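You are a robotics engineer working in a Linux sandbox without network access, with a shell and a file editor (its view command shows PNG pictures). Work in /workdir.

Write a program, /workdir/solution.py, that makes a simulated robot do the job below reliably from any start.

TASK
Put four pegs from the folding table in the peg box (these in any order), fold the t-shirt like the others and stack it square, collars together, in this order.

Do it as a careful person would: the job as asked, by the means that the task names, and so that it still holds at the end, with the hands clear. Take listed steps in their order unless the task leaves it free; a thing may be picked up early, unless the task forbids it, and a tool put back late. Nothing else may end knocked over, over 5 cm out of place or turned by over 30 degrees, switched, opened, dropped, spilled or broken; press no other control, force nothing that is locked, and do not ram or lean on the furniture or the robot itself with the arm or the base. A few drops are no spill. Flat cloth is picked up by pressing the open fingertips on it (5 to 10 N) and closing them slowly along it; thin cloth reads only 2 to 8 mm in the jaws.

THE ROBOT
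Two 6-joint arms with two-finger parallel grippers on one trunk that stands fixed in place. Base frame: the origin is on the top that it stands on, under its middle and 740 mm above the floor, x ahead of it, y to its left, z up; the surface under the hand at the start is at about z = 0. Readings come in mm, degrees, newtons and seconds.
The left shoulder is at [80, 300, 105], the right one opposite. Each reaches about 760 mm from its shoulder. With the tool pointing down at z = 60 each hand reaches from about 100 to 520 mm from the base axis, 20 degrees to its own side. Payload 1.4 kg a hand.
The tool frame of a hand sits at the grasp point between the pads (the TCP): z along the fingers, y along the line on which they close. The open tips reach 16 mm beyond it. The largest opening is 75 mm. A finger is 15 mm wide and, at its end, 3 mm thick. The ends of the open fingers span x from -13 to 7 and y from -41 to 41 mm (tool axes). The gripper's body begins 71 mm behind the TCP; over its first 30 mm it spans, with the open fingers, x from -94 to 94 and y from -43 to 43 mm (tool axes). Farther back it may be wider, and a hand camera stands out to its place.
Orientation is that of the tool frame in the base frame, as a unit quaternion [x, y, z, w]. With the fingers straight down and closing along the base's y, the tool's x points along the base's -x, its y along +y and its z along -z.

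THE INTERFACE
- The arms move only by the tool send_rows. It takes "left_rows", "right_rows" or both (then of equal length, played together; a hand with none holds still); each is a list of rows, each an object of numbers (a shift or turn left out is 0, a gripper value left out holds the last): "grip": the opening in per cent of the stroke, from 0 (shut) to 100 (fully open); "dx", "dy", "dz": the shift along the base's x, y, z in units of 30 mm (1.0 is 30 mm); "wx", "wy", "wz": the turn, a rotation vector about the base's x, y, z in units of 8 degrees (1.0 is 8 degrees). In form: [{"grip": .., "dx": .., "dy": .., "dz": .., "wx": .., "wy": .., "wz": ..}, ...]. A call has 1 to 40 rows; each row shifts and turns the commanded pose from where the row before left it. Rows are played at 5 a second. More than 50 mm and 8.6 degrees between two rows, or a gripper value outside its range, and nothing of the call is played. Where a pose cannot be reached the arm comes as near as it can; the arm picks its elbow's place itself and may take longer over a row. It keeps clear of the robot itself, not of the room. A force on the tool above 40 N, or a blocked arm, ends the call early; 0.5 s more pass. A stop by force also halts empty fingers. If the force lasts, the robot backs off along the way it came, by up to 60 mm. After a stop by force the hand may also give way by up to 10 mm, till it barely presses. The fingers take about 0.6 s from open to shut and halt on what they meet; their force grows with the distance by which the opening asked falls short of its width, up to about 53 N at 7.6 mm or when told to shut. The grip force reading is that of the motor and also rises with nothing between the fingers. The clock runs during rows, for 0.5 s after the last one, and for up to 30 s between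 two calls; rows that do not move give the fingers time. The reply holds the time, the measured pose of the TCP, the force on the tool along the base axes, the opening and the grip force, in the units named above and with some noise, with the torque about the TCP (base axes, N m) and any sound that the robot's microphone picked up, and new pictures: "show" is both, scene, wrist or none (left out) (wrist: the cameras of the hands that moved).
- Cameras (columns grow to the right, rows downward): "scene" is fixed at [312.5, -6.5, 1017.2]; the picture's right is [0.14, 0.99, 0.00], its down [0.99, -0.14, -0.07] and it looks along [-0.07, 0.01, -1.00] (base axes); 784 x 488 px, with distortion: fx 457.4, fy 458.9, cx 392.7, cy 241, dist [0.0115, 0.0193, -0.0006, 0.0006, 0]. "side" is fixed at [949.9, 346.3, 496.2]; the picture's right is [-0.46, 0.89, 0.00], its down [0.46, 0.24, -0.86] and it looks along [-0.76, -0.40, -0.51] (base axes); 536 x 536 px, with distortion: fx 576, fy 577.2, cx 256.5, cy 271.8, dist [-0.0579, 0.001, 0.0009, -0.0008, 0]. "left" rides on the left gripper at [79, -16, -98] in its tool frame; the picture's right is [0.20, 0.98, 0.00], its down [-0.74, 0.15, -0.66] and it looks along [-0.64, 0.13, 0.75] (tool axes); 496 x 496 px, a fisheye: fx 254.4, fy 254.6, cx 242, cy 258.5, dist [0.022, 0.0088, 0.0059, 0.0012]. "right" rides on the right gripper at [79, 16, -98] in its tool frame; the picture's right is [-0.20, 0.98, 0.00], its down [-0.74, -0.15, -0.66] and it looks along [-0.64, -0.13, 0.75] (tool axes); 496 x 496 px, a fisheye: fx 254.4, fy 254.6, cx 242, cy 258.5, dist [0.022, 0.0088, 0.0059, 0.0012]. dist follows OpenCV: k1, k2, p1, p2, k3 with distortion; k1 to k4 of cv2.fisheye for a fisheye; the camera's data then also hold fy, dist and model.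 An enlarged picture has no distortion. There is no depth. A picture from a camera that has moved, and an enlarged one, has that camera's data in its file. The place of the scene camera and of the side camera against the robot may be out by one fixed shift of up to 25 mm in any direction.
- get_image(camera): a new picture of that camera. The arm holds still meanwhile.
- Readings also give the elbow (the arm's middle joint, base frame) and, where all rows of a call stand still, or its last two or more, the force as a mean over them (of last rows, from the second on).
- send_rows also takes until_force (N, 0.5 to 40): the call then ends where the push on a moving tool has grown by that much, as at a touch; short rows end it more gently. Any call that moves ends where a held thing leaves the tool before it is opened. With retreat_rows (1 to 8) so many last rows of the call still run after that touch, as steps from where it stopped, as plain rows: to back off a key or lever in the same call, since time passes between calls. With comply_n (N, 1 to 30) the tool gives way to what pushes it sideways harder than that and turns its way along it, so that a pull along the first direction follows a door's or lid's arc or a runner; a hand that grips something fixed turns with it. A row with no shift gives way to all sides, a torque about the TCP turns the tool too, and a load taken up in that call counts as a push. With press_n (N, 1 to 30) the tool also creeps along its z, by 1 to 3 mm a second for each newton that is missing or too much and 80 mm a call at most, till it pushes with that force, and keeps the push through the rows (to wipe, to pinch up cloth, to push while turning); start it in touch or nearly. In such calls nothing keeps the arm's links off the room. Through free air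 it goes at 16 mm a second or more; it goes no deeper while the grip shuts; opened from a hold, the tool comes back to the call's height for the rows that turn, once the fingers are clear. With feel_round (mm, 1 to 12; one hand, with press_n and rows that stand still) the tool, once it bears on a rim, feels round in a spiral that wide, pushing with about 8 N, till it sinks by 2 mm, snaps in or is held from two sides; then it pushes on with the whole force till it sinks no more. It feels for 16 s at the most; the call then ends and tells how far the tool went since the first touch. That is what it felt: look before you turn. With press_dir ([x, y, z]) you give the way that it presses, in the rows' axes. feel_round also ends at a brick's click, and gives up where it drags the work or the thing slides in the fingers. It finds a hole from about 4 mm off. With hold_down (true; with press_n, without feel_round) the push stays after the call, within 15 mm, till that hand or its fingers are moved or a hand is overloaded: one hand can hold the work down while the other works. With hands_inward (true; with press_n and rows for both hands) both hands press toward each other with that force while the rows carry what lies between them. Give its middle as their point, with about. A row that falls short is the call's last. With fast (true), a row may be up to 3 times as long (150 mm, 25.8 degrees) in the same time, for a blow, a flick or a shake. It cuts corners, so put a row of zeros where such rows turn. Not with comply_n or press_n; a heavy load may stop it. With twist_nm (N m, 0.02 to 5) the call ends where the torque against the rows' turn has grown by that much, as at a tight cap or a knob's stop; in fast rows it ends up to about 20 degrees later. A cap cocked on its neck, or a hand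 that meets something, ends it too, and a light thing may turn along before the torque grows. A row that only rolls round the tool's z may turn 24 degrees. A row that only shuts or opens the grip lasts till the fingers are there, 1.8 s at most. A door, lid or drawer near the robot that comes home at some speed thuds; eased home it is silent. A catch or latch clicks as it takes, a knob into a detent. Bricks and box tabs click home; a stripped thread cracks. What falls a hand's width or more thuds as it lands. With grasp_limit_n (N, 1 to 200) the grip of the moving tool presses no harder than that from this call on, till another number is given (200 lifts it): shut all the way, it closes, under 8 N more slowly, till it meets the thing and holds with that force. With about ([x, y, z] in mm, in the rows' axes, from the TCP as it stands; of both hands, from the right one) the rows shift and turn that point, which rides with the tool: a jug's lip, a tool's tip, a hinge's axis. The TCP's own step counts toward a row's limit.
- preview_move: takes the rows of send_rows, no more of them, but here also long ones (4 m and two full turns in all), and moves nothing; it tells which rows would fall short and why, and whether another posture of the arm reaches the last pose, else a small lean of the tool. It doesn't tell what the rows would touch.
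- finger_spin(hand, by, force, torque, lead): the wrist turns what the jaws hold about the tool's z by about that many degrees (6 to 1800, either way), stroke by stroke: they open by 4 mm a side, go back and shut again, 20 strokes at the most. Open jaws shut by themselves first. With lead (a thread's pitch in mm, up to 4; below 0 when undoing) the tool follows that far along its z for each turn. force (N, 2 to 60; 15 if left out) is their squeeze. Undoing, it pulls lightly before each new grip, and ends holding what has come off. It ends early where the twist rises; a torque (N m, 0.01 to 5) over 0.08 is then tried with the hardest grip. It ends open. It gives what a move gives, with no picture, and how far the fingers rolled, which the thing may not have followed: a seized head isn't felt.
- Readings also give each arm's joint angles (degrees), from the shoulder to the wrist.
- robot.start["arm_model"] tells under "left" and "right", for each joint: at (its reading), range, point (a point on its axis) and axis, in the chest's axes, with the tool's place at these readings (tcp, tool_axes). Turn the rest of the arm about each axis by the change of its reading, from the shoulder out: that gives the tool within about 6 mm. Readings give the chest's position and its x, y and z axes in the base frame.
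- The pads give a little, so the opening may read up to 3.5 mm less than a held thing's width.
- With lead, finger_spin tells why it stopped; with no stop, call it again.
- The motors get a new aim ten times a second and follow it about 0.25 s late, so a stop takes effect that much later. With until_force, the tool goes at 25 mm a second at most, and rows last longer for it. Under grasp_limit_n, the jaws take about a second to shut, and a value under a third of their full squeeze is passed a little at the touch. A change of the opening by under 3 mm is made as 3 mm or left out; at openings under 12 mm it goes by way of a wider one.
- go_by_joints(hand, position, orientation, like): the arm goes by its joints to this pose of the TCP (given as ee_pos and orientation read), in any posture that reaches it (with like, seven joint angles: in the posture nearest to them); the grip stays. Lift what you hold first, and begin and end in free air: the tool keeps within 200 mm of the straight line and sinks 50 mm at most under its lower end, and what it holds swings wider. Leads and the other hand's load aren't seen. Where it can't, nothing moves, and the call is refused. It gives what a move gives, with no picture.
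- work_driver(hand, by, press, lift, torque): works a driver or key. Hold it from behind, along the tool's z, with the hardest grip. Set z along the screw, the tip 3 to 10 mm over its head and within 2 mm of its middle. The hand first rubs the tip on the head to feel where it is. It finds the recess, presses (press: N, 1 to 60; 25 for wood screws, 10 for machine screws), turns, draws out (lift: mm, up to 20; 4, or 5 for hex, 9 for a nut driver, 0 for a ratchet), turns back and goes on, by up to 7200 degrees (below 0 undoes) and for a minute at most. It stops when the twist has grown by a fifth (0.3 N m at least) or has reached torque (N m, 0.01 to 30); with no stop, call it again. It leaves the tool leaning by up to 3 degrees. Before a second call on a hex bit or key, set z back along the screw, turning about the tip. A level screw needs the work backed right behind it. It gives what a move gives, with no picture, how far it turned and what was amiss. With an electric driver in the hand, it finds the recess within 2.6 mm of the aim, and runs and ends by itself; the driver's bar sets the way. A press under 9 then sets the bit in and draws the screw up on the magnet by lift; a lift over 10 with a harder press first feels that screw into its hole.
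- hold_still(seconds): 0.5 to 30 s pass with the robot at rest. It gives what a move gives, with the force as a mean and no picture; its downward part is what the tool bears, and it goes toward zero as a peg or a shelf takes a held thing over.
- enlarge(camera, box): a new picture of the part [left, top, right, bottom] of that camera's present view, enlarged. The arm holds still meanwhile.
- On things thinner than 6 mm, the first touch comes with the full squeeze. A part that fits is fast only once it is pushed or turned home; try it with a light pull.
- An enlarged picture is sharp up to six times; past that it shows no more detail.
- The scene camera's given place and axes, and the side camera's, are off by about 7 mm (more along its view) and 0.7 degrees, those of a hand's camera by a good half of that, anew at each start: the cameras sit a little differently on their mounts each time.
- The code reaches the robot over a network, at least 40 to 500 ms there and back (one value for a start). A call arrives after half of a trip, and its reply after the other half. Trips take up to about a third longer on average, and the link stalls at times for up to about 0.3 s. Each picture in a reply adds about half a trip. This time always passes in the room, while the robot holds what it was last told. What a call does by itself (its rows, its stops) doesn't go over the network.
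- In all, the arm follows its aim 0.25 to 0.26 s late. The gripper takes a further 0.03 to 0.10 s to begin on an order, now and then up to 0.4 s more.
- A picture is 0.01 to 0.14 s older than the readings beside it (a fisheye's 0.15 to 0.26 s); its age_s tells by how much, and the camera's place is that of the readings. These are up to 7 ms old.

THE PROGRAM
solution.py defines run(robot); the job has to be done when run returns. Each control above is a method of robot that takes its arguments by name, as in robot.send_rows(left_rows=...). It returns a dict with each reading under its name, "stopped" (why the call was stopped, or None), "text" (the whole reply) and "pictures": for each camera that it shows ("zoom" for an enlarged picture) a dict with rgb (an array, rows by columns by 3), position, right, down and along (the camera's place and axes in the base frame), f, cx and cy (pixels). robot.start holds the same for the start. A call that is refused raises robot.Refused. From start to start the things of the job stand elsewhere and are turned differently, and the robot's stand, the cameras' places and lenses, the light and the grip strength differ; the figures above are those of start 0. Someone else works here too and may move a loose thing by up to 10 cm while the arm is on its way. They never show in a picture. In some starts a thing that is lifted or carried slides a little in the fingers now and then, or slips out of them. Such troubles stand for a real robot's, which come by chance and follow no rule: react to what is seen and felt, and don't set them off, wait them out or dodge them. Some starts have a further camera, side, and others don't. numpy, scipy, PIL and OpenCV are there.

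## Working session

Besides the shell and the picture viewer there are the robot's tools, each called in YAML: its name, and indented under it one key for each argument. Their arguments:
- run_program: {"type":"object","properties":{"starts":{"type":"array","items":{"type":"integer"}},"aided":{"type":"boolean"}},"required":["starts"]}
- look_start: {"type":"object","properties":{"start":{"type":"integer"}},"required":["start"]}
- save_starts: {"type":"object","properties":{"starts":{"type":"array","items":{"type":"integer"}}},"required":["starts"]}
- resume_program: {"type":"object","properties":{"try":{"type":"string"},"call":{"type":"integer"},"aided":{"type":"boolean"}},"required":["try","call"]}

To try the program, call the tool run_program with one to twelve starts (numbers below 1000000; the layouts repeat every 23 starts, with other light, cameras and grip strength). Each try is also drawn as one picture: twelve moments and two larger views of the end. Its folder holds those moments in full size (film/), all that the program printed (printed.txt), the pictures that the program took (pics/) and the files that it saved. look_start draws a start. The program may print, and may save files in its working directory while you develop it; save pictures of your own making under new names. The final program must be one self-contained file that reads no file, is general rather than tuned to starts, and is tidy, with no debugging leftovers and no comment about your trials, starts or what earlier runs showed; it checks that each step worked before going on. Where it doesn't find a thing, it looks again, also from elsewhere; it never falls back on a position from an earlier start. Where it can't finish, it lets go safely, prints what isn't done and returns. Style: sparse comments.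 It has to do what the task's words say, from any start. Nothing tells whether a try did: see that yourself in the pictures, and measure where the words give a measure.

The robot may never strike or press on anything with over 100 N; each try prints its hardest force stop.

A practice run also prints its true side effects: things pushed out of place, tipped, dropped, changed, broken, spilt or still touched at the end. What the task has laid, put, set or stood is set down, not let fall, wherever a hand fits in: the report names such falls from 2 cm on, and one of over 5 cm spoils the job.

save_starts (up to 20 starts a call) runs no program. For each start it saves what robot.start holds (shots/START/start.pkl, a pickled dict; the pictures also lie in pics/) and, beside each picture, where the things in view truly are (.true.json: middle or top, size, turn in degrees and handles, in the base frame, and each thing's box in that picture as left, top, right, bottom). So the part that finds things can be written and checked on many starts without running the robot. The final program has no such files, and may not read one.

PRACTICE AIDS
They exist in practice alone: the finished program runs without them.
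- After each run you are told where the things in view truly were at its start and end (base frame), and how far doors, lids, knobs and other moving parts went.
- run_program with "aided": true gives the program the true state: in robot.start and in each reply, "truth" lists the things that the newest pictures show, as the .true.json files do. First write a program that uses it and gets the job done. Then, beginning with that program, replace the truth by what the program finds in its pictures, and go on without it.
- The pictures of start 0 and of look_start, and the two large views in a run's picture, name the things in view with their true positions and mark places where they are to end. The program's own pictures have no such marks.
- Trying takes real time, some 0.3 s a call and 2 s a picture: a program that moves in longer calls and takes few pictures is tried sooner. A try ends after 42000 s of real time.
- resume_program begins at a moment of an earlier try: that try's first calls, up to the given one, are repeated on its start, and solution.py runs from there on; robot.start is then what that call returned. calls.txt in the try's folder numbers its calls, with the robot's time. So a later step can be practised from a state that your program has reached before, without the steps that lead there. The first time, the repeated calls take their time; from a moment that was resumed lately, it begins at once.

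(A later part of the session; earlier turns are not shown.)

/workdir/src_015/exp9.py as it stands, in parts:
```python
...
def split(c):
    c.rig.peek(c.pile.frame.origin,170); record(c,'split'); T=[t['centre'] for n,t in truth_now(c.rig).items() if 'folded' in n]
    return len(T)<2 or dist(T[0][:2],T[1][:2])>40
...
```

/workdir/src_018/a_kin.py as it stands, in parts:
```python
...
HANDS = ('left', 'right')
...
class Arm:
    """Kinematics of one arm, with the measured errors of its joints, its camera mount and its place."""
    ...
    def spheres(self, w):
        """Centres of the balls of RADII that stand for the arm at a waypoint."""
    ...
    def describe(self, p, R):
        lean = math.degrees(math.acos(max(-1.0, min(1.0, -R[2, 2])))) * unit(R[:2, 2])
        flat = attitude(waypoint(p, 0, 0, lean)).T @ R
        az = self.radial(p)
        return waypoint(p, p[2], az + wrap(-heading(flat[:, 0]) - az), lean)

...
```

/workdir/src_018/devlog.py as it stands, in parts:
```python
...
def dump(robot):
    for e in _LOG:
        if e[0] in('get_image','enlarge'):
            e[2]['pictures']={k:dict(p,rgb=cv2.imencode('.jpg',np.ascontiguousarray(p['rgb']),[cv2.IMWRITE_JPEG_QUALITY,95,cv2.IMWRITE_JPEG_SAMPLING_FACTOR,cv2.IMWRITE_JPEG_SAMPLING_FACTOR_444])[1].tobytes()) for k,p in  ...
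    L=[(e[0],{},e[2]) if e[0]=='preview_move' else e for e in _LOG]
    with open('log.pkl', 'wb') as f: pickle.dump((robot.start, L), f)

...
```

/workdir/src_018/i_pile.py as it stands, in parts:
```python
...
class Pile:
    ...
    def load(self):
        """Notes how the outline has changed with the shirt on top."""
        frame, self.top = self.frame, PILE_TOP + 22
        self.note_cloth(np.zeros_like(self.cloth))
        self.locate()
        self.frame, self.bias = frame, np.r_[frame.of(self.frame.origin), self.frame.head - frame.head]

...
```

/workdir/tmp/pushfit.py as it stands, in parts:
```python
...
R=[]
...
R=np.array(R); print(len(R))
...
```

View /workdir/tmp/a.png

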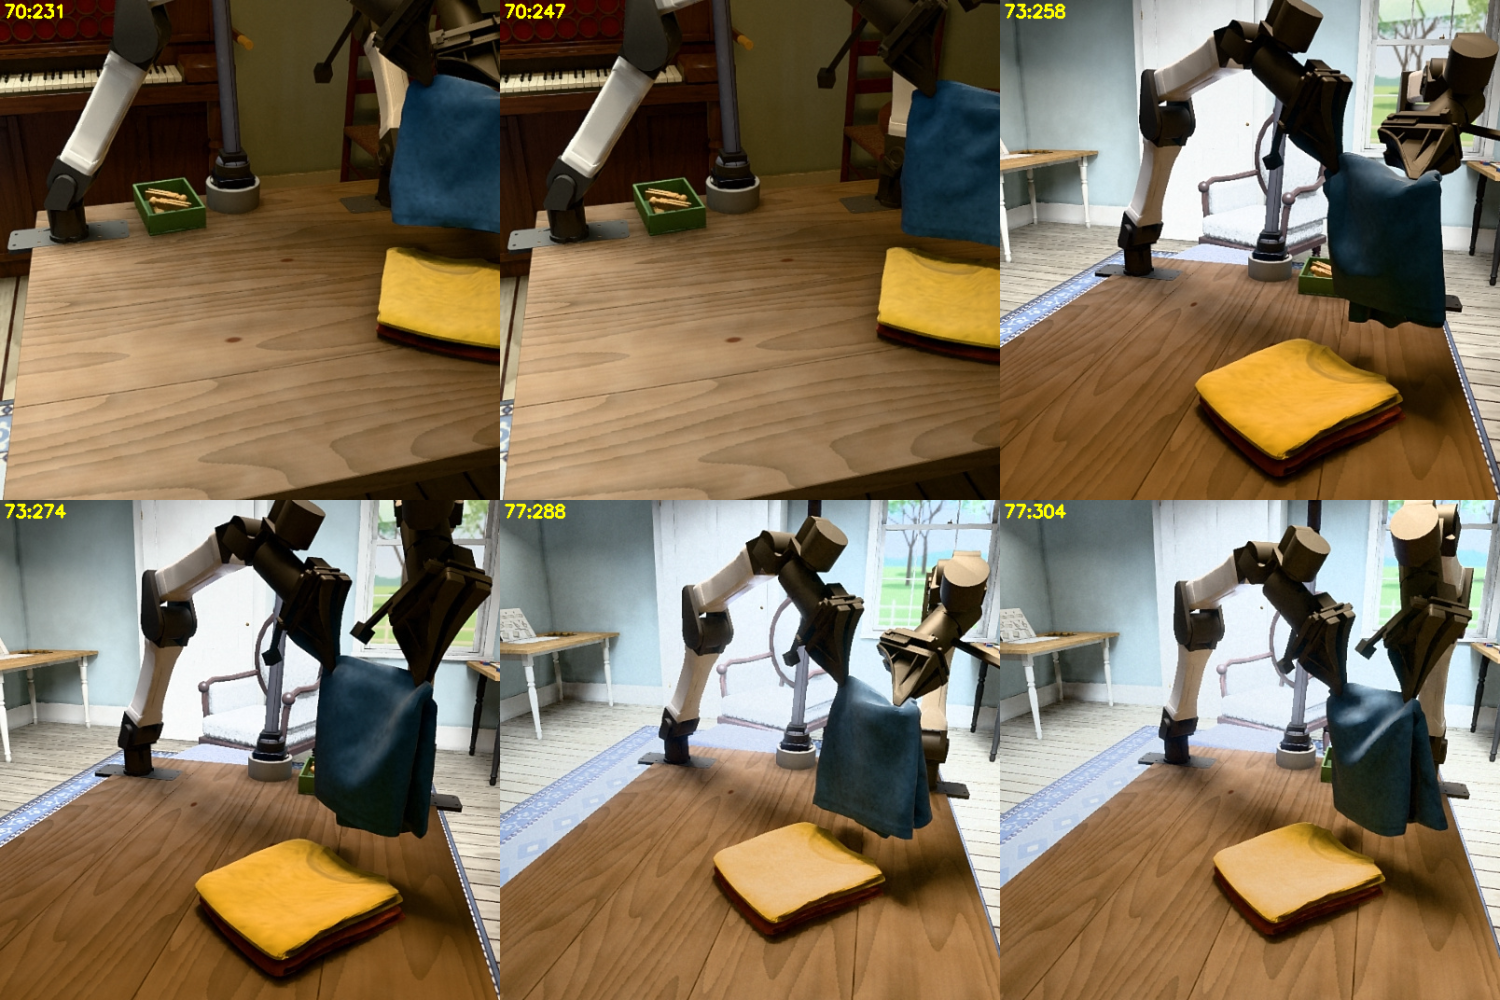

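```bash
cd /workdir; cat src/e_pegs.py | sed -n 1,150p; cat tmp/lib.py; cat build.sh
```

```text
SURVEY_POSES = ((230, 100, -50), (420, 130, 30), (330, 240, -10), (330, -110, -100), (490, 110, -85), (210, -50, -45),
                (300, 40, -70), (380, 200, -60), (260, 160, -100))
PEG_SLOTS = ((0, 20, 0, 7), (0, -20, 0, 7), (17, 0, 48, 23), (-17, 0, 48, 23))
SEARCH_SPOTS = ((300, -200), (300, 200), (500, 0), (200, 0), (500, -350), (500, 350), (250, -450), (680, -100))


class Bench:
    """The table as the robot knows it: calibration, the pile, and the work with pegs and box."""

    def __init__(self, rig):
        self.rig = rig
        self.limits = self.table = None
        self.pile = None
        self.box = self.box_home = None

    def look(self, region=None):
        self.rig.park()
        return self.rig.scene_view(region)

    def headroom(self, hand, w, opening):
        """How far the gripper stays off the box and the pile."""
        points, gaps = np.vstack([self.rig.arms[hand].shell(w), fingertips(w, opening)]), []
        for centre, yaw, length, width, top in ((*self.box, *BOX), (*self.pile, PILE_TOP)):
            beside = np.abs((points[:, :2] - centre) @ rot_z(yaw)[:2, :2]) - (length / 2, width / 2)
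            gaps.append(np.c_[beside, points[:, 2] - top].max(1).min())
        return min(gaps)

    def ground(self, p):
        """The height of what lies under the cloth at p."""
        return PILE_TOP + 6 if (np.abs(Frame(*self.pile[:2]).of(p)) < np.array(self.pile[2:]) / 2 - 4).all() else 0.0

    def survey(self):
        """Relates both arms to the scene camera by the wood grain, then measures the pile."""
        rig = self.rig
        scene = self.look()
        self.mark_table([scene])
        reference, known = scene.grain()
        shots, glances = [], []
        for hand in HANDS:
            matched = 0
            for i, (x, y, yaw) in enumerate(SURVEY_POSES):
                if i >= 6 and matched >= 4:
                    break
                rig.travel({hand: waypoint((x, y * SIDE[hand]), 160, yaw * SIDE[hand])}, opening=0, rest=1)
                glances.append((hand, rig.reading(hand), rig.wrist_view(hand)))
                matches = match_grain(glances[-1][2], reference, known & self.table)
                note('grain', hand, i, None if matches is None else len(matches[0]))  # dev
                if matches is not None:
                    shots.append((*glances[-1], matches))
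                    matched += 1
            rig.park()
        rig.scene_error = adjust(scene, shots, rig.arms, rig.homes)
        note('calibration', rig.scene_error, rig.arms['left'].errors, rig.arms['right'].errors)  # dev
        for hand in HANDS:
            rig.sync(hand, rig.sent[hand])
        views = [scene.moved(rig.scene_error)] + [view.on_arm(rig.arms[h], *reading) for h, reading, view in glances]
        self.mark_table(views)
        self.measure_pile(views)

    def mark_table(self, views):
        self.limits = find_table(views)
        self.table = ((GRID > self.limits[0]) & (GRID < self.limits[1])).all(-1)
        if self.limits[1, 0] < 800:
            self.rig.arms['left'].fence = self.limits[1] - (165, 0)
        note('table', self.limits.ravel())  # dev

    def measure_pile(self, views):
        masks = [pile_mask(view, self.table)[0] for view in views]
        spots = [GRID[m].mean(0) for m in sorted(masks, key=lambda m: abs(m.sum() - 10000))[:2] if m.sum() > 400]
        for spot in spots + [np.array(s, float) for s in SEARCH_SPOTS]:
            for radius in (150, 180, 210):
                view = self.rig.peek(spot, radius)
                if view is None:
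                    break
                pile = find_pile(view, self.table)
                note('pile', spot, pile)  # dev
                if pile and dist(pile[0], spot) < 45 and 150 < pile[3] < pile[2] < 300:
                    self.pile = pile
                    return
                mask = pile_mask(view, self.table)[0]
                if mask.sum() < 1500:
                    break
                spot = GRID[mask].mean(0)

    def search(self, finder):
        """What a finder makes of the scene picture or, failing that, of wrist pictures round the table."""
        found = finder(self.look())
        for spot in SEARCH_SPOTS:
            if found or not sample(self.table, np.array([spot], float))[0]:
                continue
            view = self.rig.peek(np.array(spot, float), 170)
            found = view and finder(view)
        return found

    def locate_box(self, guess=None):
        box = self.search(lambda view: find_box(view, self.table, guess))
        if not box:
            raise Failed('the peg box was not found')
        return box

    def loose_pegs(self, view, box):
        taken = grown(filled(rectangle(*box, *BOX[:2])), 4) | ~grown(self.table, -20) | (GRID[..., 0] < 0) | filled(rectangle((0, 0), 0, 150, 150))
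        for arm in self.rig.arms.values():
            taken |= filled(rectangle(arm.base + (0, 130 * arm.side), 0, 130, 380))
        if self.pile:
            taken |= grown(filled(rectangle(*self.pile)), 12)
        return [peg for peg in find_pegs(view, self.table) if sample(taken, peg[0][None])[0] < 0.5]

    def stow_pegs(self):
        stowed, tries, box = 0, [], None
        for _ in range(14):
            view = self.look()
            box = find_box(view, self.table, box) or self.locate_box()
            pegs = self.loose_pegs(view, box)
            note('pegs', stowed, box, pegs)  # dev
            if stowed >= 4 and all(sum(dist(p[0], t) < 20 for t in tries) > 1 for p in pegs):
                return
            pegs = pegs or self.search(lambda v: self.loose_pegs(v, box))
            if not pegs:
                break
            peg = min(pegs, key=lambda p: dist(p[0], box[0]) + 500 * sum(dist(p[0], t) < 20 for t in tries))
            earlier = sum(dist(peg[0], t) < 20 for t in tries)
            tries.append(peg[0])
            stowed += self.stow(peg, box, PEG_SLOTS[min(stowed, 3)], view, earlier)
        if stowed < 4:
            raise Failed(f'only {stowed} of the four pegs are in the box')

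    def grips(self, hand, p, closing, opening, height, tilts=(0,)):
        """(cost, waypoint) of the ways to stand the fingertips at a height over p, closing along a heading."""
        arm, found = self.rig.arms[hand], []
        for yaw, lean, tilt in itertools.product(arm.yaws(p, closing), range(-36, 37, 6), tilts):
            w = waypoint(p, 0, yaw, lean * way(yaw) + tilt * way(yaw + 90))
            w[2] = height + tip_drop(w, opening)
            if arm.margin(w) > 4 and arm.margin(raised(w, w[2] + 25)) > 2:
                found.append((abs(lean) + 2.5 * abs(tilt) + 0.03 * abs(yaw - arm.radial(p)) + 0.01 * arm.span(p), w))
        return sorted(found, key=lambda option: option[0])

    def carried(self, hand, pick, start, goal, rise):
        """Waypoints that bring a thing, held at pick, from the pose start to the pose goal or its half turn."""
        arm, found = self.rig.arms[hand], []
        for turn in wrap(goal[1] - start[1], 180) + np.array([0, -180, 180]):
            w = raised(moved(pick, start, (goal[0], start[1] + turn)), pick[2] + rise)
            if abs(w[3] - arm.radial(w)) < 114 and arm.margin(w) > 4:
                found.append(w)
        return found

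    def plan_peg(self, peg, goals, skip):
        """Hand, pick and place for the first of the goals that the arms can serve."""
import sys,glob; sys.path.insert(0,'/workdir/tmp')
from common import *
import time
for f in sorted(glob.glob('/workdir/src/[a-j]_*.py')): exec(compile(open(f).read(),f,'exec'))
def show(a,x0=-80,x1=900,y0=-660,y1=660):
    a=np.asarray(a)
    if a.dtype==bool: a=a*255.
    if a.ndim==2: a=np.dstack([a]*3)
    i0,j0=cell_of((x0,y0)).astype(int); i1,j1=cell_of((x1,y1)).astype(int)
    return np.ascontiguousarray(np.clip(a[i0:i1,j0:j1],0,255).astype(np.uint8)[::-1,::-1])
def draw(im,pts,col=(255,0,0),closed=True):
    cv2.polylines(im,[np.round(cell_of(pts)[:,::-1]*16).astype(np.int32)],closed,col,1,cv2.LINE_8,4)
def dot(im,p,col=(255,0,0),r=3): cv2.circle(im,tuple(np.round(cell_of(p)[::-1]).astype(int).tolist()),r,col,-1)
def tmask(lim): return ((GRID>lim[0])&(GRID<lim[1])).all(-1)
#!/bin/bash
# usage: build.sh expN  |  build.sh final
cd /workdir
if [ "$1" = final ]; then cat src/[a-j]_*.py src/z_run.py | grep -v '# dev$' > solution.py
else cat src/[a-j]_*.py src/devlog.py src/$1.py > solution.py; fi
python3 -m py_compile solution.py && wc -l solution.py
```

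```bash
cd /workdir/tmp; cat > blk.py <<'E'
from lib import *
import glob,re,pickle
out=[];ok=[]
for d in sorted(glob.glob('/workdir/runs/01[5-8]_start*/log.pkl')):
    try: st,L=pickle.load(open(d,'rb'))
    except Exception as e: continue
    for e in L:
        if e[0]=='send_rows' and 'reading' in e[2]:
            r=e[2]; q={h:r['reading'][h] for h in HANDS}
            rec=(d.split('/')[-2],r['call'],q,r['widths'],re.findall(r'meet the other arm; short by ([0-9.]+)',r['text']))
            (out if rec[4] else ok).append(rec)
pickle.dump((out,ok),open('blk.pkl','wb')); print(len(out),len(ok))
E
python3 blk.py; cat > blk2.py <<'E'
from lib import *
import pickle
out,ok=pickle.load(open('blk.pkl','rb'))
A={h:Arm(h) for h in HANDS}
def sp(q): return [A[h].spheres(A[h].describe(*q[h])) for h in HANDS]
def g(q):
    a,b=sp(q); D=np.linalg.norm(a[:,None]-b[None],axis=-1)-Arm.RADII-Arm.RADII[:,None]; i,j=np.unravel_index(D.argmin(),D.shape); return round(D.min()),int(i),int(j)
last=None
for d,c,q,w,s in out:
    if last!=d: print(); print(d,end=': '); last=d
    print(c,g(q),end=' ')
G=sorted((g(q),d,c) for d,c,q,w,s in ok)
print('\nfree:',[x[0] for x in G[:40]])
E
python3 blk2.py
```

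```text
25 2619

016_start0: 124 (21, 18, 0) 125 (20, 18, 0) 
018_start69: 219 (-5, 16, 16) 
018_start70: 180 (12, 16, 5) 181 (11, 16, 5) 182 (11, 16, 5) 
018_start73: 181 (1, 4, 16) 186 (16, 13, 5) 
018_start82: 219 (23, 13, 5) 
018_start87: 170 (4, 4, 16) 171 (4, 4, 16) 172 (4, 4, 16) 173 (-9, 27, 15) 174 (-12, 27, 16) 175 (-11, 27, 16) 
018_start90: 178 (26, 4, 16) 179 (41, 27, 19) 180 (-4, 27, 18) 181 (-21, 27, 18) 182 (-21, 27, 18) 184 (-23, 27, 18) 185 (-23, 27, 18) 186 (-23, 27, 18) 187 (-21, 27, 18) 188 (13, 15, 16) 
free: [(10, 16, 16), (10, 19, 26), (10, 27, 20), (12, 16, 1), (12, 16, 16), (12, 19, 19), (13, 16, 5), (13, 16, 27), (14, 4, 16), (14, 19, 19), (15, 27, 20), (15, 27, 20), (15, 27, 20), (16, 16, 27), (16, 18, 18), (16, 19, 19), (17, 16, 0), (17, 16, 16), (17, 16, 16), (17, 16, 27), (17, 19, 19), (18, 16, 16), (18, 16, 16), (18, 19, 19), (18, 27, 25), (19, 15, 16), (19, 27, 20), (19, 27, 20), (19, 27, 20), (20, 2, 16), (20, 4, 16), (20, 15, 16), (20, 16, 5), (20, 16, 16), (20, 16, 16), (20, 19, 19), (21, 16, 1), (21, 16, 16), (21, 27, 22), (21, 27, 22)]
```

```bash
cd /workdir; sed -n 150,311p src/e_pegs.py; for s in 70 73 76 77 82 87 88 90; do echo "$s: $(sed -n '1,/^CHECKPOINT heap/p' runs/018_start$s/log.txt | grep -E '^frame' | tail -1) $(grep -E '^(lay|open) ' runs/018_start$s/log.txt | sed -E 's/^open \[[^]]*\]/=>/' | tr '\n' ' ')"; done; cat tmp/edit.py
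```

```text
        """Hand, pick and place for the first of the goals that the arms can serve."""
        refused, asked = set(), 0
        for (goal, rise), shift in itertools.product(goals, (0, 24, -24)):
            picks = [(cost, hand, pick) for hand in HANDS for cost, pick in
                     self.grips(hand, peg[0] + shift * way(peg[1]), peg[1] + 90, 36, 2, (0, 7, -7, 14, -14))]
            options = [(cost + 0.02 * abs(place[3] - pick[3]), hand, pick, place) for cost, hand, pick in picks
                       if (hand, *pick) not in refused for place in self.carried(hand, pick, peg, goal, rise)]
            options.sort(key=lambda option: option[0])
            for _, hand, pick, place in options[2 * skip:][:10]:
                inward = pick - np.r_[9 * unit(pick[:2] - self.rig.arms[hand].base), 4, 0, 0, 0]
                path = [raised(pick, 90), inward, pick, raised(pick, 90), raised(place, 90), place]
                if self.rig.can_follow({hand: path}):
                    return hand, pick, place, goal
                asked += 1
                if asked == 60:
                    return None
                if not self.rig.can_follow({hand: path[:3]}):
                    refused.add((hand, *pick))
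        return None

    def stow(self, peg, box, slot, view, skip):
        """Brings a peg into the box, or to a free spot that both hands reach. Returns whether it is in the box."""
        rig = self.rig

        def seat(box):
            return box[0] + rot_z(box[1])[:2, :2] @ slot[:2], box[1] + slot[2]

        _, red, blue, seen = tints(view, 0.0, self.table)
        taken = ~seen | (np.abs(red) > 0.2)
        for centre, yaw in find_pegs(view, self.table):
            taken |= filled(rectangle(centre, yaw, 90, 30))
        room = ndimage.distance_transform_edt(~grown(grown(taken, -3), 3)) * CELL
        free = GRID.reshape(-1, 2)[np.argmax(np.minimum(room, 90) - 0.15 * np.linalg.norm(GRID - (280, 0), axis=-1))]
        goals = [(seat(box), slot[3])] + [((free, yaw), 1) for yaw in (0, 60, 120)]
        plan = self.plan_peg(peg, goals, skip) or self.plan_peg(peg, goals, 0)
        note('plan', plan)  # dev
        if plan is None:
            return False
        hand, pick, place, goal = plan
        to_box = goal is goals[0][0]
        rig.travel({hand: raised(pick, 85)}, opening=38, rest=1)
        others = [p[0] for p in find_pegs(view, self.table) if dist(p[0], peg[0]) > 5]
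        close = [p[0] - peg[0] for p in find_pegs(rig.wrist_view(hand), self.table)
                 if dist(p[0], peg[0]) < 130 and all(dist(p[0], other) > 20 for other in others)]
        note('hover', close)  # dev
        if close and min(map(np.linalg.norm, close)) > 14 and not skip:
            return False
        rig.move({hand: raised(pick, 45)}, speed=150)
        rig.move({hand: raised(pick, pick[2] - 7)}, speed=45, rest=1)
        note('touch', rig.pos(hand) - pick[:3])  # dev
        if rig.pos(hand)[2] > pick[2] + 9:
            rig.move({hand: raised(pick, 85)})
            return False
        rig.move({hand: raised(pick, rig.pos(hand)[2] + 1)}, speed=45)
        rig.jaws(hand, 0)
        if not 8 < rig.width(hand) < 24:
            rig.jaws(hand, 38)
            return False
        heap = grown(shirt_mask(view, self.table, 50.0), 60)
        way_over = np.array(rig.arms[hand].route(pick, place, 0))[:, :2]
        height = 145 if sample(heap, np.linspace(way_over[:-1], way_over[1:], 6)).any() else 85
        rig.move({hand: rig.arms[hand].route(pick, place, height) + [raised(place, 85)]}, rest=1)
        if to_box and rig.width(hand) > 8:
            now = find_box(rig.wrist_view(hand), self.table, box)
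            note('box', now and (now[0] - box[0], wrap(now[1] - box[1], 180)))  # dev
            if now and (dist(now[0], box[0]) > 9 or abs(wrap(now[1] - box[1], 180)) > 8):
                box = self.locate_box()
                options = self.carried(hand, pick, peg, seat(box), slot[3])
                to_box = bool(options)
                place = options[0] if options else raised(pick, pick[2] + 1)
                rig.travel({hand: raised(place, 85)}, rest=1)
        if rig.width(hand) < 8:
            return False
        rig.move({hand: raised(place, 62)}, speed=120)
        rig.move({hand: place}, speed=50, rest=1)
        held, height = rig.width(hand), rig.pos(hand)[2]
        note('place', held, height - place[2])  # dev
        if height > place[2] + 6:
            rig.move({hand: raised(place, height)})
        rig.jaws(hand, held + 7)
        rig.move({hand: rig.here(hand, 80)}, speed=150)
        return to_box and held > 8

    def plan_drag(self, stations):
        """Hand and waypoints that drag the box by a wall through poses (centre, yaw)."""
        box, options = self.box, []
        for hand, side in itertools.product(HANDS, (0, 90, 180, 270)):
            arm = self.rig.arms[hand]
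            wall = box[0] + way(box[1] + side) * (BOX[side % 180 // 90] / 2 - 4)
            for cost, pick in self.grips(hand, wall, box[1] + side, 8, 24, (0, 6, -6)):
                path = [pick] + [moved(pick, box, station) for station in stations]
                if all(arm.margin(w) > 4 and abs(w[3] - arm.radial(w)) < 114 for w in path):
                    crowding = max(0, 6 - arm.room(arm.sweep([raised(pick, 95)] + path + [raised(path[-1], 95)])))
                    options.append((cost + 10 * (side % 180 > 0) + 4 * crowding, hand, path))
        options.sort(key=lambda option: option[0])
        for _, hand, path in options[:20]:
            if self.rig.can_follow({hand: [raised(path[0], 95)] + path + [raised(path[-1], 95)]}):
                return hand, path, stations[-1]
        return None

    def drag_box(self, hand, path, goal):
        rig = self.rig
        rig.park([OTHER[hand]])
        rig.travel({hand: raised(path[0], 95)}, opening=32, rest=1)
        if not self.box_stands(hand):
            return
        outward = unit(path[0][:2] - self.box[0])
        for offset in (0, 10, -10):
            pick = path[0] + np.r_[offset * outward, 0, 0, 0, 0]
            rig.move({hand: [raised(pick, 72), pick]}, speed=70, rest=1)
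            note('wall', offset, rig.pos(hand) - pick[:3])  # dev
            if rig.pos(hand)[2] < pick[2] + 9:
                rig.jaws(hand, 0, grasp_limit_n=25)
                if 2 < rig.width(hand) < 15 and rig.move({hand: path[1:]}, speed=130, rest=1):
                    self.box = goal
                rig.jaws(hand, 22, grasp_limit_n=200)
                break
            rig.move({hand: raised(pick, 72)})
        rig.move({hand: rig.here(hand, 95)}, speed=150, rest=1)
        self.box_stands(hand)

    def box_stands(self, hand):
        """Whether the box is where it is thought to be; if not, its pose is put right."""
        now = find_box(self.rig.wrist_view(hand), self.table, self.box) or self.locate_box(self.box)
        note('box', now, self.box)  # dev
        if dist(now[0], self.box[0]) < 15 and abs(now[1] - self.box[1]) < 10:
            return True
        self.box = now
        return False

    def slide_box(self, goal):
        """Brings the box to a pose; near the trunk it goes straight in and out."""
        for _ in range(6):
            centre, yaw = self.box
            note('slide', self.box, goal)  # dev
            if dist(centre, goal[0]) < 18 and abs(yaw - goal[1]) < 10:
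                return
            leave = enter = []
            if dist(centre, goal[0]) > 45:
                leave = [(np.array([190.0, centre[1]]), yaw)] if centre[0] < 170 else []
                enter = [(goal[0] + (140, 0), goal[1])] if goal[0][0] < 100 else []
            halfway = np.array([280.0, (centre[1] + goal[0][1]) / 2]), (yaw + goal[1]) / 2
            plan = self.plan_drag(leave + enter + [goal]) or self.plan_drag(leave + [halfway])
            if plan is None:
                return
            self.drag_box(*plan)

    def clear_box(self):
        """Slides the box beside the trunk, to make room for the shirt."""
        self.box = self.box_home = self.locate_box()
        x = max(self.limits[0, 0], -45) + BOX[0] / 2 + 6
        for side in math.copysign(1, self.box[0][1]) * np.array([1, -1]):
            self.slide_box((np.array([x, 124 * side]), self.box[1] - wrap(self.box[1], 180)))
            if self.box[0][0] < 70:
                return
        raise Failed('the peg box could not be moved out of the way')

    def restore_box(self):
        if self.box_home:
            self.slide_box(self.box_home)
            if dist(self.box[0], self.box_home[0]) > 40 or abs(self.box[1] - self.box_home[1]) > 25:
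                raise Failed('the peg box is not back in its place')
70: frame [132.0, -10.0] 0 0.0 lay 467.54 75 510 lay 457.63 105 540 lay 288.4 25 525 => [117.6, -5.6] 3.25 lay 286.72 25 525 => [134.7, -9.0] 0.95 
73: frame [132.0, -10.0] 0 0.0 lay 464.23 95 530 lay 292.54 25 525 => [128.8, -8.7] -3.31 lay 299.22 25 525 => [154.4, -13.0] 0.79 
76: frame [132.0, -10.0] 0 0.0 lay 469.89 105 540 lay 468.72 90 525 lay 288.05 25 525 => [136.1, 2.7] 5.2 
77: frame [132.0, -10.0] 0 112.5 lay 469.62 85 520 lay 389.04 75 510 lay 292.61 40 540 => [125.1, -4.1] 5.13 lay 290.65 25 525 => [127.6, -8.1] 2.18 
82: frame [140.0, -10.0] -5 155.4 lay 472.78 125 560 lay 461.93 115 550 lay 299.9 65 565 => [161.9, -40.7] 0.46 
87: frame [108.0, 0.0] 0 1188.13 lay 472.53 105 540 lay 459.78 125 560 lay 290.11 25 525 => [92.6, 0.7] -3.63 
88: frame [132.0, -10.0] 0 0.0 lay 461.75 95 530 lay 295.31 25 525 => [111.4, -2.6] -1.73 lay 285.53 25 525 => [149.7, -10.1] -0.68 
90: frame [132.0, 0.0] -5 27.76 lay 470.26 110 545 lay 358.66 50 485 lay 290.53 60 560 => [171.2, -6.8] -2.99 
def edit(p,*pairs):
    p='/workdir/'+p; s=open(p).read()
    for a,b in pairs:
        if isinstance(a,tuple): a=s[s.index(a[0]):s.index(a[1],s.index(a[0])+1) if a[1] else None]
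        assert s.count(a)==1,(p,s.count(a),a)
        s=s.replace(a,b)
    open(p,'w').write(s)
```

```bash
cd /workdir; ls sim; cat sim/t13.py; cat sim/t15.py; cat tmp/pushfit.py
```

```text
cloth.py
fake.py
go.py
heaps
jit.py
packet_a.npy
packet_b.npy
packet_c.npy
t0.py
t1.py
t10.py
t11.py
t12.py
t13.py
t14.py
t15.py
t16.py
t2.py
t3.py
t4.py
t5.py
t6.py
t7.py
t8.py
t9.py
from go import *
from go import _fmt
import itertools
VERB[0]=0
def truepush(P,T,stroke,rng,c):
    # T: true pose (x,y,head); the tip follows the planned path from the measured pose
    start=(complex(*P.frame.origin),P.frame.head)
    err=complex(*rng.normal(0,4,2)); n=spin(P.sides[stroke])
    pts=[]
    for sh in np.linspace(0,1,40):
        ce,he=(v[stroke] for v in P.pushed(*start,sh)); pts.append(ce+spin(he)*P.contacts[stroke]+err)
    z,h=complex(T[0],T[1]),T[2]; back=-(P.contacts[stroke]/n).real
    pts=list(np.linspace(pts[0]-26*n*spin(start[1]),pts[0],10))+pts
    for a,b in zip(pts,pts[1:]):
        rot=spin(h)*n; q=(b-z)/rot
        if q.real<=-back: continue
        v=(b-a)/rot; x,y=-back,q.imag; D=c*c+x*x+y*y
        vx=((c*c+x*x)*v.real+x*y*v.imag)/D; vy=(x*y*v.real+(c*c+y*y)*v.imag)/D
        if abs(vy)>0.5*vx:
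            m=math.copysign(.5,vy); k=v.real/(1-y*(x*m-y)/c/c); vx,vy=k,k*m
        z+=rot*complex(vx,vy); h+=math.degrees((x*vy-y*vx)/c/c)
    return np.array([z.real,z.imag,h])
def quick(P,T,s,rng):
    ce,he=(v[s] for v in P.pushed(complex(T[0],T[1]),T[2])); ce+=complex(*rng.normal(0,7,2)); return np.array([ce.real,ce.imag,he+rng.normal(0,4.4)])
for n in eval(sys.argv[1]):
  for seed in range(int(sys.argv[2])):
    r,rig,b=setup(n,1,heap='none'); rng=np.random.default_rng(seed+n*7); c=rng.uniform(62,90)
    t=time.time(); S=Stacker(b); P=S.pile; T=[np.r_[P.frame.origin,P.frame.head]]
    fr=S.frame; P.note_cloth(filled(rectangle(fr(95,0),fr.head,230,190)))
    old=P.push; fails=[0]; log=[]
    rig.move=lambda *a,**k:True; rig.travel=lambda *a,**k:True; rig.park=lambda *a,**k:True
    rig.pos=lambda h:np.zeros(3); lim=r.lim; rig.arms["left"].fence=lim[1]-(165,0) if lim[1][0]<800 else np.array([2e3,2e3])
    def push(s):
        f=P.frame; ok=old(s)
        if ok:
            g=P.frame; P.frame=f; T[0]=quick(P,T[0],s,rng); l=[l for l in LOG if l[0]=='push'][-1]
            log.append(f"{l[1][0]}{int(l[2])}/{int(l[5])}/{int(l[4])}"+(str(_fmt(T[0])).replace(' ','') if len(sys.argv)>3 else ''))
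        else: fails[0]+=1
        return ok
    def locate(before=None): m=T[0]+rng.normal(0,1,3)*(3,3,1.5); P.frame=Frame(m[:2],m[2]); b.pile=(m[:2],m[2]+180,P.length,P.width)
    P.push=push; P.locate=locate
    cl=P.cloth; S.see=lambda z:cl&False; P.note_cloth(cl&False); S.clear_space(); log.append(f'[{_fmt(S.frame)} {[_fmt(l[3]) for l in LOG if l[0]=="frame"][-1]}]'); P.note_cloth(filled(rectangle(S.frame(95,0),S.frame.head,230,190)))
    a=P.slide(P.out_of_reach); out=T[0].copy(); log.append('|')
    P.top=64; P.note_cloth(P.cloth&False); b_=P.slide_to(P.home)
    print(n,f'c{c:.0f}',round(a),np.round(out).astype(int),round(b_),np.round(T[0]-np.r_[P.home.origin,P.home.head]).astype(int),'fails',fails[0],' '.join(log),f'{time.time()-t:.0f}s',flush=True)
from go import *
VERB[0]=1
import go; go.snap=lambda c:None
go.record=lambda *a:None
n=int(sys.argv[1]); r,rig,b=setup(n,1,heap='none'); t=time.time(); c=Stacker(b); P=c.pile; c.clear_space=lambda:None
r.flat(c.frame(-10,0),c.frame.head); c.stage='hem'; c.held={'left':c.frame(25,140),'right':c.frame(25,-140)}
def slide(ex):
    goal=Frame((450,190),-25) if ex==P.out_of_reach else P.home
    r.pile=(goal.origin,goal.head+180,219.,181.); m=r.lim.mean(0); d=(r.lim[1]-r.lim[0])/2; r.c.set_obstacles([(*m,0,*d,0),(*r.pile[0],r.pile[1],110,91,42)]); P.frame=goal; P.locate(); r.rec=25; return -1
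P.slide=slide
try: c.stack()
except (Failed,Spoilt) as e: print(repr(e))
print('real',round(time.time()-t)); sheet(FILM,7,'/workdir/tmp/b.png')
if r.film: film(r,side=True,cols=8)
import re,glob,sys,ast,numpy as np
def way(d): return np.array([np.cos(np.radians(d)),np.sin(np.radians(d))])
R=[]
for f in sorted(sum((glob.glob(f'/workdir/runs/{r}_*/log.txt') for r in sys.argv[1:]),[])):
    L=open(f).read().split('\n')
    for i,l in enumerate(L):
        if l.startswith('push '):
            t=l.split(' ',6); side,slant,turn,length=map(float,t[2:6]); fr=ast.literal_eval('['+t[6].replace('] [','],[')+']')
            nx=next((x for x in L[i:i+30] if x.startswith('TRUTH pile')),None); 
            if nx is None or any('stopped' in x for x in L[i:i+7]): continue
            a=fr[0]; b=ast.literal_eval(nx[11:nx.index(']',nx.index(']')+1)+1]); g=fr[1]
            ax=np.array([way(a[1]+side+turn/2),way(a[1]+side+turn/2+90)])
            span=np.hypot(fr[3][0]-60,fr[3][1]-(300 if t[1]=='left' else -300))
            R.append((length,slant,turn,*(ax@(np.array(g[0])-a[0])),*(ax@(np.array(b[0])-a[0])),b[1]-a[1],span,side))
R=np.array(R); print(len(R))
for n,y in (('along',R[:,5]-R[:,3]),('aside',R[:,6]),('turn',R[:,7])):
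    X=np.c_[np.ones(len(R)),R[:,0],R[:,4],R[:,2],(R[:,8]-400)/100]; c=np.linalg.lstsq(X,y,rcond=None)[0]
    print(n,'const,len,aside,turn,span',c.round(2),'rms',np.std(y-X@c).round(1))
for lo,hi in ((0,350),(350,500),(500,600),(600,800)):
    m=(R[:,8]>lo)&(R[:,8]<=hi); print(lo,m.sum(),np.percentile((R[:,5]-R[:,3])[m],(10,50,90)).round())
```

```bash
cd /workdir; cat >> tmp/pushfit.py <<'E'
err=np.c_[R[:,5]-R[:,3],R[:,6]-R[:,4],R[:,7]-R[:,2]]; bend=np.round(np.abs(R[:,2]/R[:,0]),2)
for b in (0,.15,.3):
    for lo,hi in((0,60),(60,100),(100,200)):
        m=(bend==b)&(R[:,0]>lo)&(R[:,0]<=hi)&(R[:,5]>8)
        if m.any(): print(b,hi,m.sum(),'rms',np.sqrt((err[m]**2).mean(0)).round(1),'turn got/planned',(R[m,7]*np.sign(R[m,2])).mean().round(1),np.abs(R[m,2]).mean().round(1))
E
python3 tmp/pushfit.py 015 016 017 018; awk '/^stage diagonal/{f=1} f' runs/018_start75/log.txt | grep -v '# shirt' | head -12 | cut -c1-200; grep -h -A1 '^push ' /dev/null; python3 - <<'E'
import re,glob,ast,numpy as np
rows=[]
for f in glob.glob('/workdir/runs/01[678]_*/log.txt'):
    L=open(f).read().split('\n')
    for i,l in enumerate(L):
        if l.startswith('push '):
            t=l.split(' ',6); fr=ast.literal_eval('['+t[6].replace('] [','],[')+']'); w=fr[2]
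            span=np.hypot(w[0]-60,w[1]-(300 if t[1]=='left' else -300))
            fl=next(float(x.split()[1]) for x in L[i:] if x.startswith('floor')); st=any('stopped' in x for x in L[i:i+7])
            rows.append((span,fl,st,f[14:25]))
rows=[r for r in rows if '018_start75' not in r[3]]
for run in('016','017','018'): print(run,' '.join(f"{int(a)}:{b:.0f}{'!' if c else ''}" for a,b,c,d in sorted(rows) if d.startswith(run)))
E
```

```text
107
along const,len,aside,turn,span [-13.74  -0.05  -0.34   0.81   3.16] rms 26.8
aside const,len,aside,turn,span [-0.26 -0.03  0.61 -0.07  1.11] rms 6.1
turn const,len,aside,turn,span [ 4.32 -0.    0.08  0.74 -1.44] rms 8.6
0 16 [-14.  -7.  11.]
350 42 [-95. -17.  -1.]
500 19 [-22. -12.  -0.]
600 30 [-15.  -7.   1.]
0 60 11 rms [11.3  6.1  3.5] turn got/planned 0.0 0.0
0 100 10 rms [10.6 11.1  5.6] turn got/planned 0.0 0.0
0 200 7 rms [11.6 19.2  7.6] turn got/planned 0.0 0.0
0.15 60 10 rms [11.6  4.1  2.4] turn got/planned 6.1 6.0
0.15 100 6 rms [11.1  5.6  5.9] turn got/planned 12.3 14.2
0.15 200 18 rms [ 9.4 11.6  6.8] turn got/planned 19.7 21.8
0.3 60 19 rms [9.8 5.3 4.7] turn got/planned 11.6 12.7
0.3 100 3 rms [13.6 13.8  4.8] turn got/planned 31.7 28.5
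0.3 200 4 rms [14.7 10.7  8.2] turn got/planned 47.8 43.5
stage diagonal False
hem [23.85, [490.0, -117.0], -221.15, 316.08]
try 39.47 [37.41, 2.05]
  #197 t=None +4s preview_move   every row is in reach
pinch {'left': [569.7, 5.8, 16.5, -43.0, 26.3, -24.5], 'right': [236.6, -247.5, 16.0, -36.1, 0.0, 0.0]}
  #198 t=396.5 +12s send_rows 16 l[568, 4, 65] w35.2 F[12, -7, 2] r[237, -247, 71] w35.2 F[3, -1, 2]
  #199 t=398.7 +42s send_rows 6 l[575, 1, 13] w35.2 F[6, -3, 4] r[236, -246, 19] w35.2 F[0, -1, 12]
lacking 0 {'left': 2.05, 'right': 0.0} {'left': [5.4, -4.5, -3.0], 'right': [-0.3, 1.2, 3.4]}
  #200 t=401.0 +99s send_rows 5 l[575, 1, 13] w3.2 F[-4, 2, 2] r[242, -241, 18] w3.4 F[0, 0, 10]
  #201 t=403.8 +113s send_rows 9 l[436, 165, 405] w3.2 F[4, -1, 6] r[403, -238, 404] w3.2 F[-4, -2, -9]
  #202 t=404.9 +36s send_rows 1 l[439, 176, 402] w3.2 F[5, -1, 8] r[401, -248, 404] w3.2 F[4, 1, 8]
stretch 432.43 2.63 4.06
016 245:2 261:1 274:1 276:3 305:-0 308:-1 316:0 324:-2 327:0 350:0 354:-0 357:1 367:1 367:1 370:1 372:-1 376:1 377:-2 383:-2 385:-2 387:1 388:-2 398:-2 404:-3 408:-2 412:0 418:2 420:-1 423:-3 425:-2 435:-0! 440:0 441:-0 445:-3 447:-3 451:-3 457:-3 459:-2 463:-1 463:-1 464:-0 468:-4 482:-2 483:-4 491:-3 491:3 495:-4 501:-3 501:2 506:-2 507:6 511:-1 513:-1 515:-6 515:1 517:3 518:-0 522:-1 524:-4 532:-2 536:-1 537:-0 538:8 548:8 553:-3 554:-3 554:-4 556:-3 560:-4 563:-4 570:-3 574:-2 577:-1 591:8 595:-4 597:-3 600:-0 600:-4 601:-1 602:8 602:-4 602:-4 603:-4 604:8 606:-4 608:-5 609:8 609:-4 611:-1 617:-5 619:-7 620:5 621:8 623:-5 626:8 627:-5 627:-4 628:-7 629:-4 629:8 630:-2 631:8 631:-4 634:-6 635:-5 635:-4 636:-1 636:-3 637:-6 637:-2 639:-2 639:-7 640:-6 641:-2 642:-3 642:-4 643:-4 644:-2 647:-3 648:8 650:-4 650:-2 654:-1 657:-4 657:-2 658:-6 660:-4 660:-8 661:-4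 661:-2 661:8 663:-4 664:-7 665:8 666:8 668:-3 668:8 668:-3 668:8 669:-8 669:8 669:-5 674:-7 675:-5 676:-5 677:-3 683:-8 684:-4 693:-5
017 205:6 208:6! 208:6! 208:6! 208:6! 208:6! 225:4 266:4 284:6 308:8 311:4 337:5 341:4 350:8 381:8 387:7 388:8 398:4 404:6 408:3 416:4 423:2 427:3 437:4 439:3 442:7 443:4 455:8 468:1 471:-2 471:1 478:0 479:-0 482:-1 482:-1 484:6 485:3 486:1 487:-0! 489:-1 490:0 491:0 492:-0 495:-2 505:-2 513:-1 519:-3 520:-1 526:4 539:-3 553:-3 560:-0 616:-6 635:-6! 639:-5 653:-6 664:-6 665:-7 667:-7 673:-7 689:-5 701:-6
018 222:8 270:14 293:11 305:8 311:8 322:18 322:10 335:6 352:8 371:12 401:6 434:6 453:5 462:-0 463:-1 481:8 506:5 513:2 528:-1! 533:-5 538:3 540:6 564:-3! 607:-4 616:-8 617:-6 619:-7 623:-3 623:-5 628:-6 631:-1 642:-5 643:-4 646:-1! 646:-6! 649:-1 661:-2 676:-1 677:-8 679:-2 682:-6 683:-4 712:-8
```

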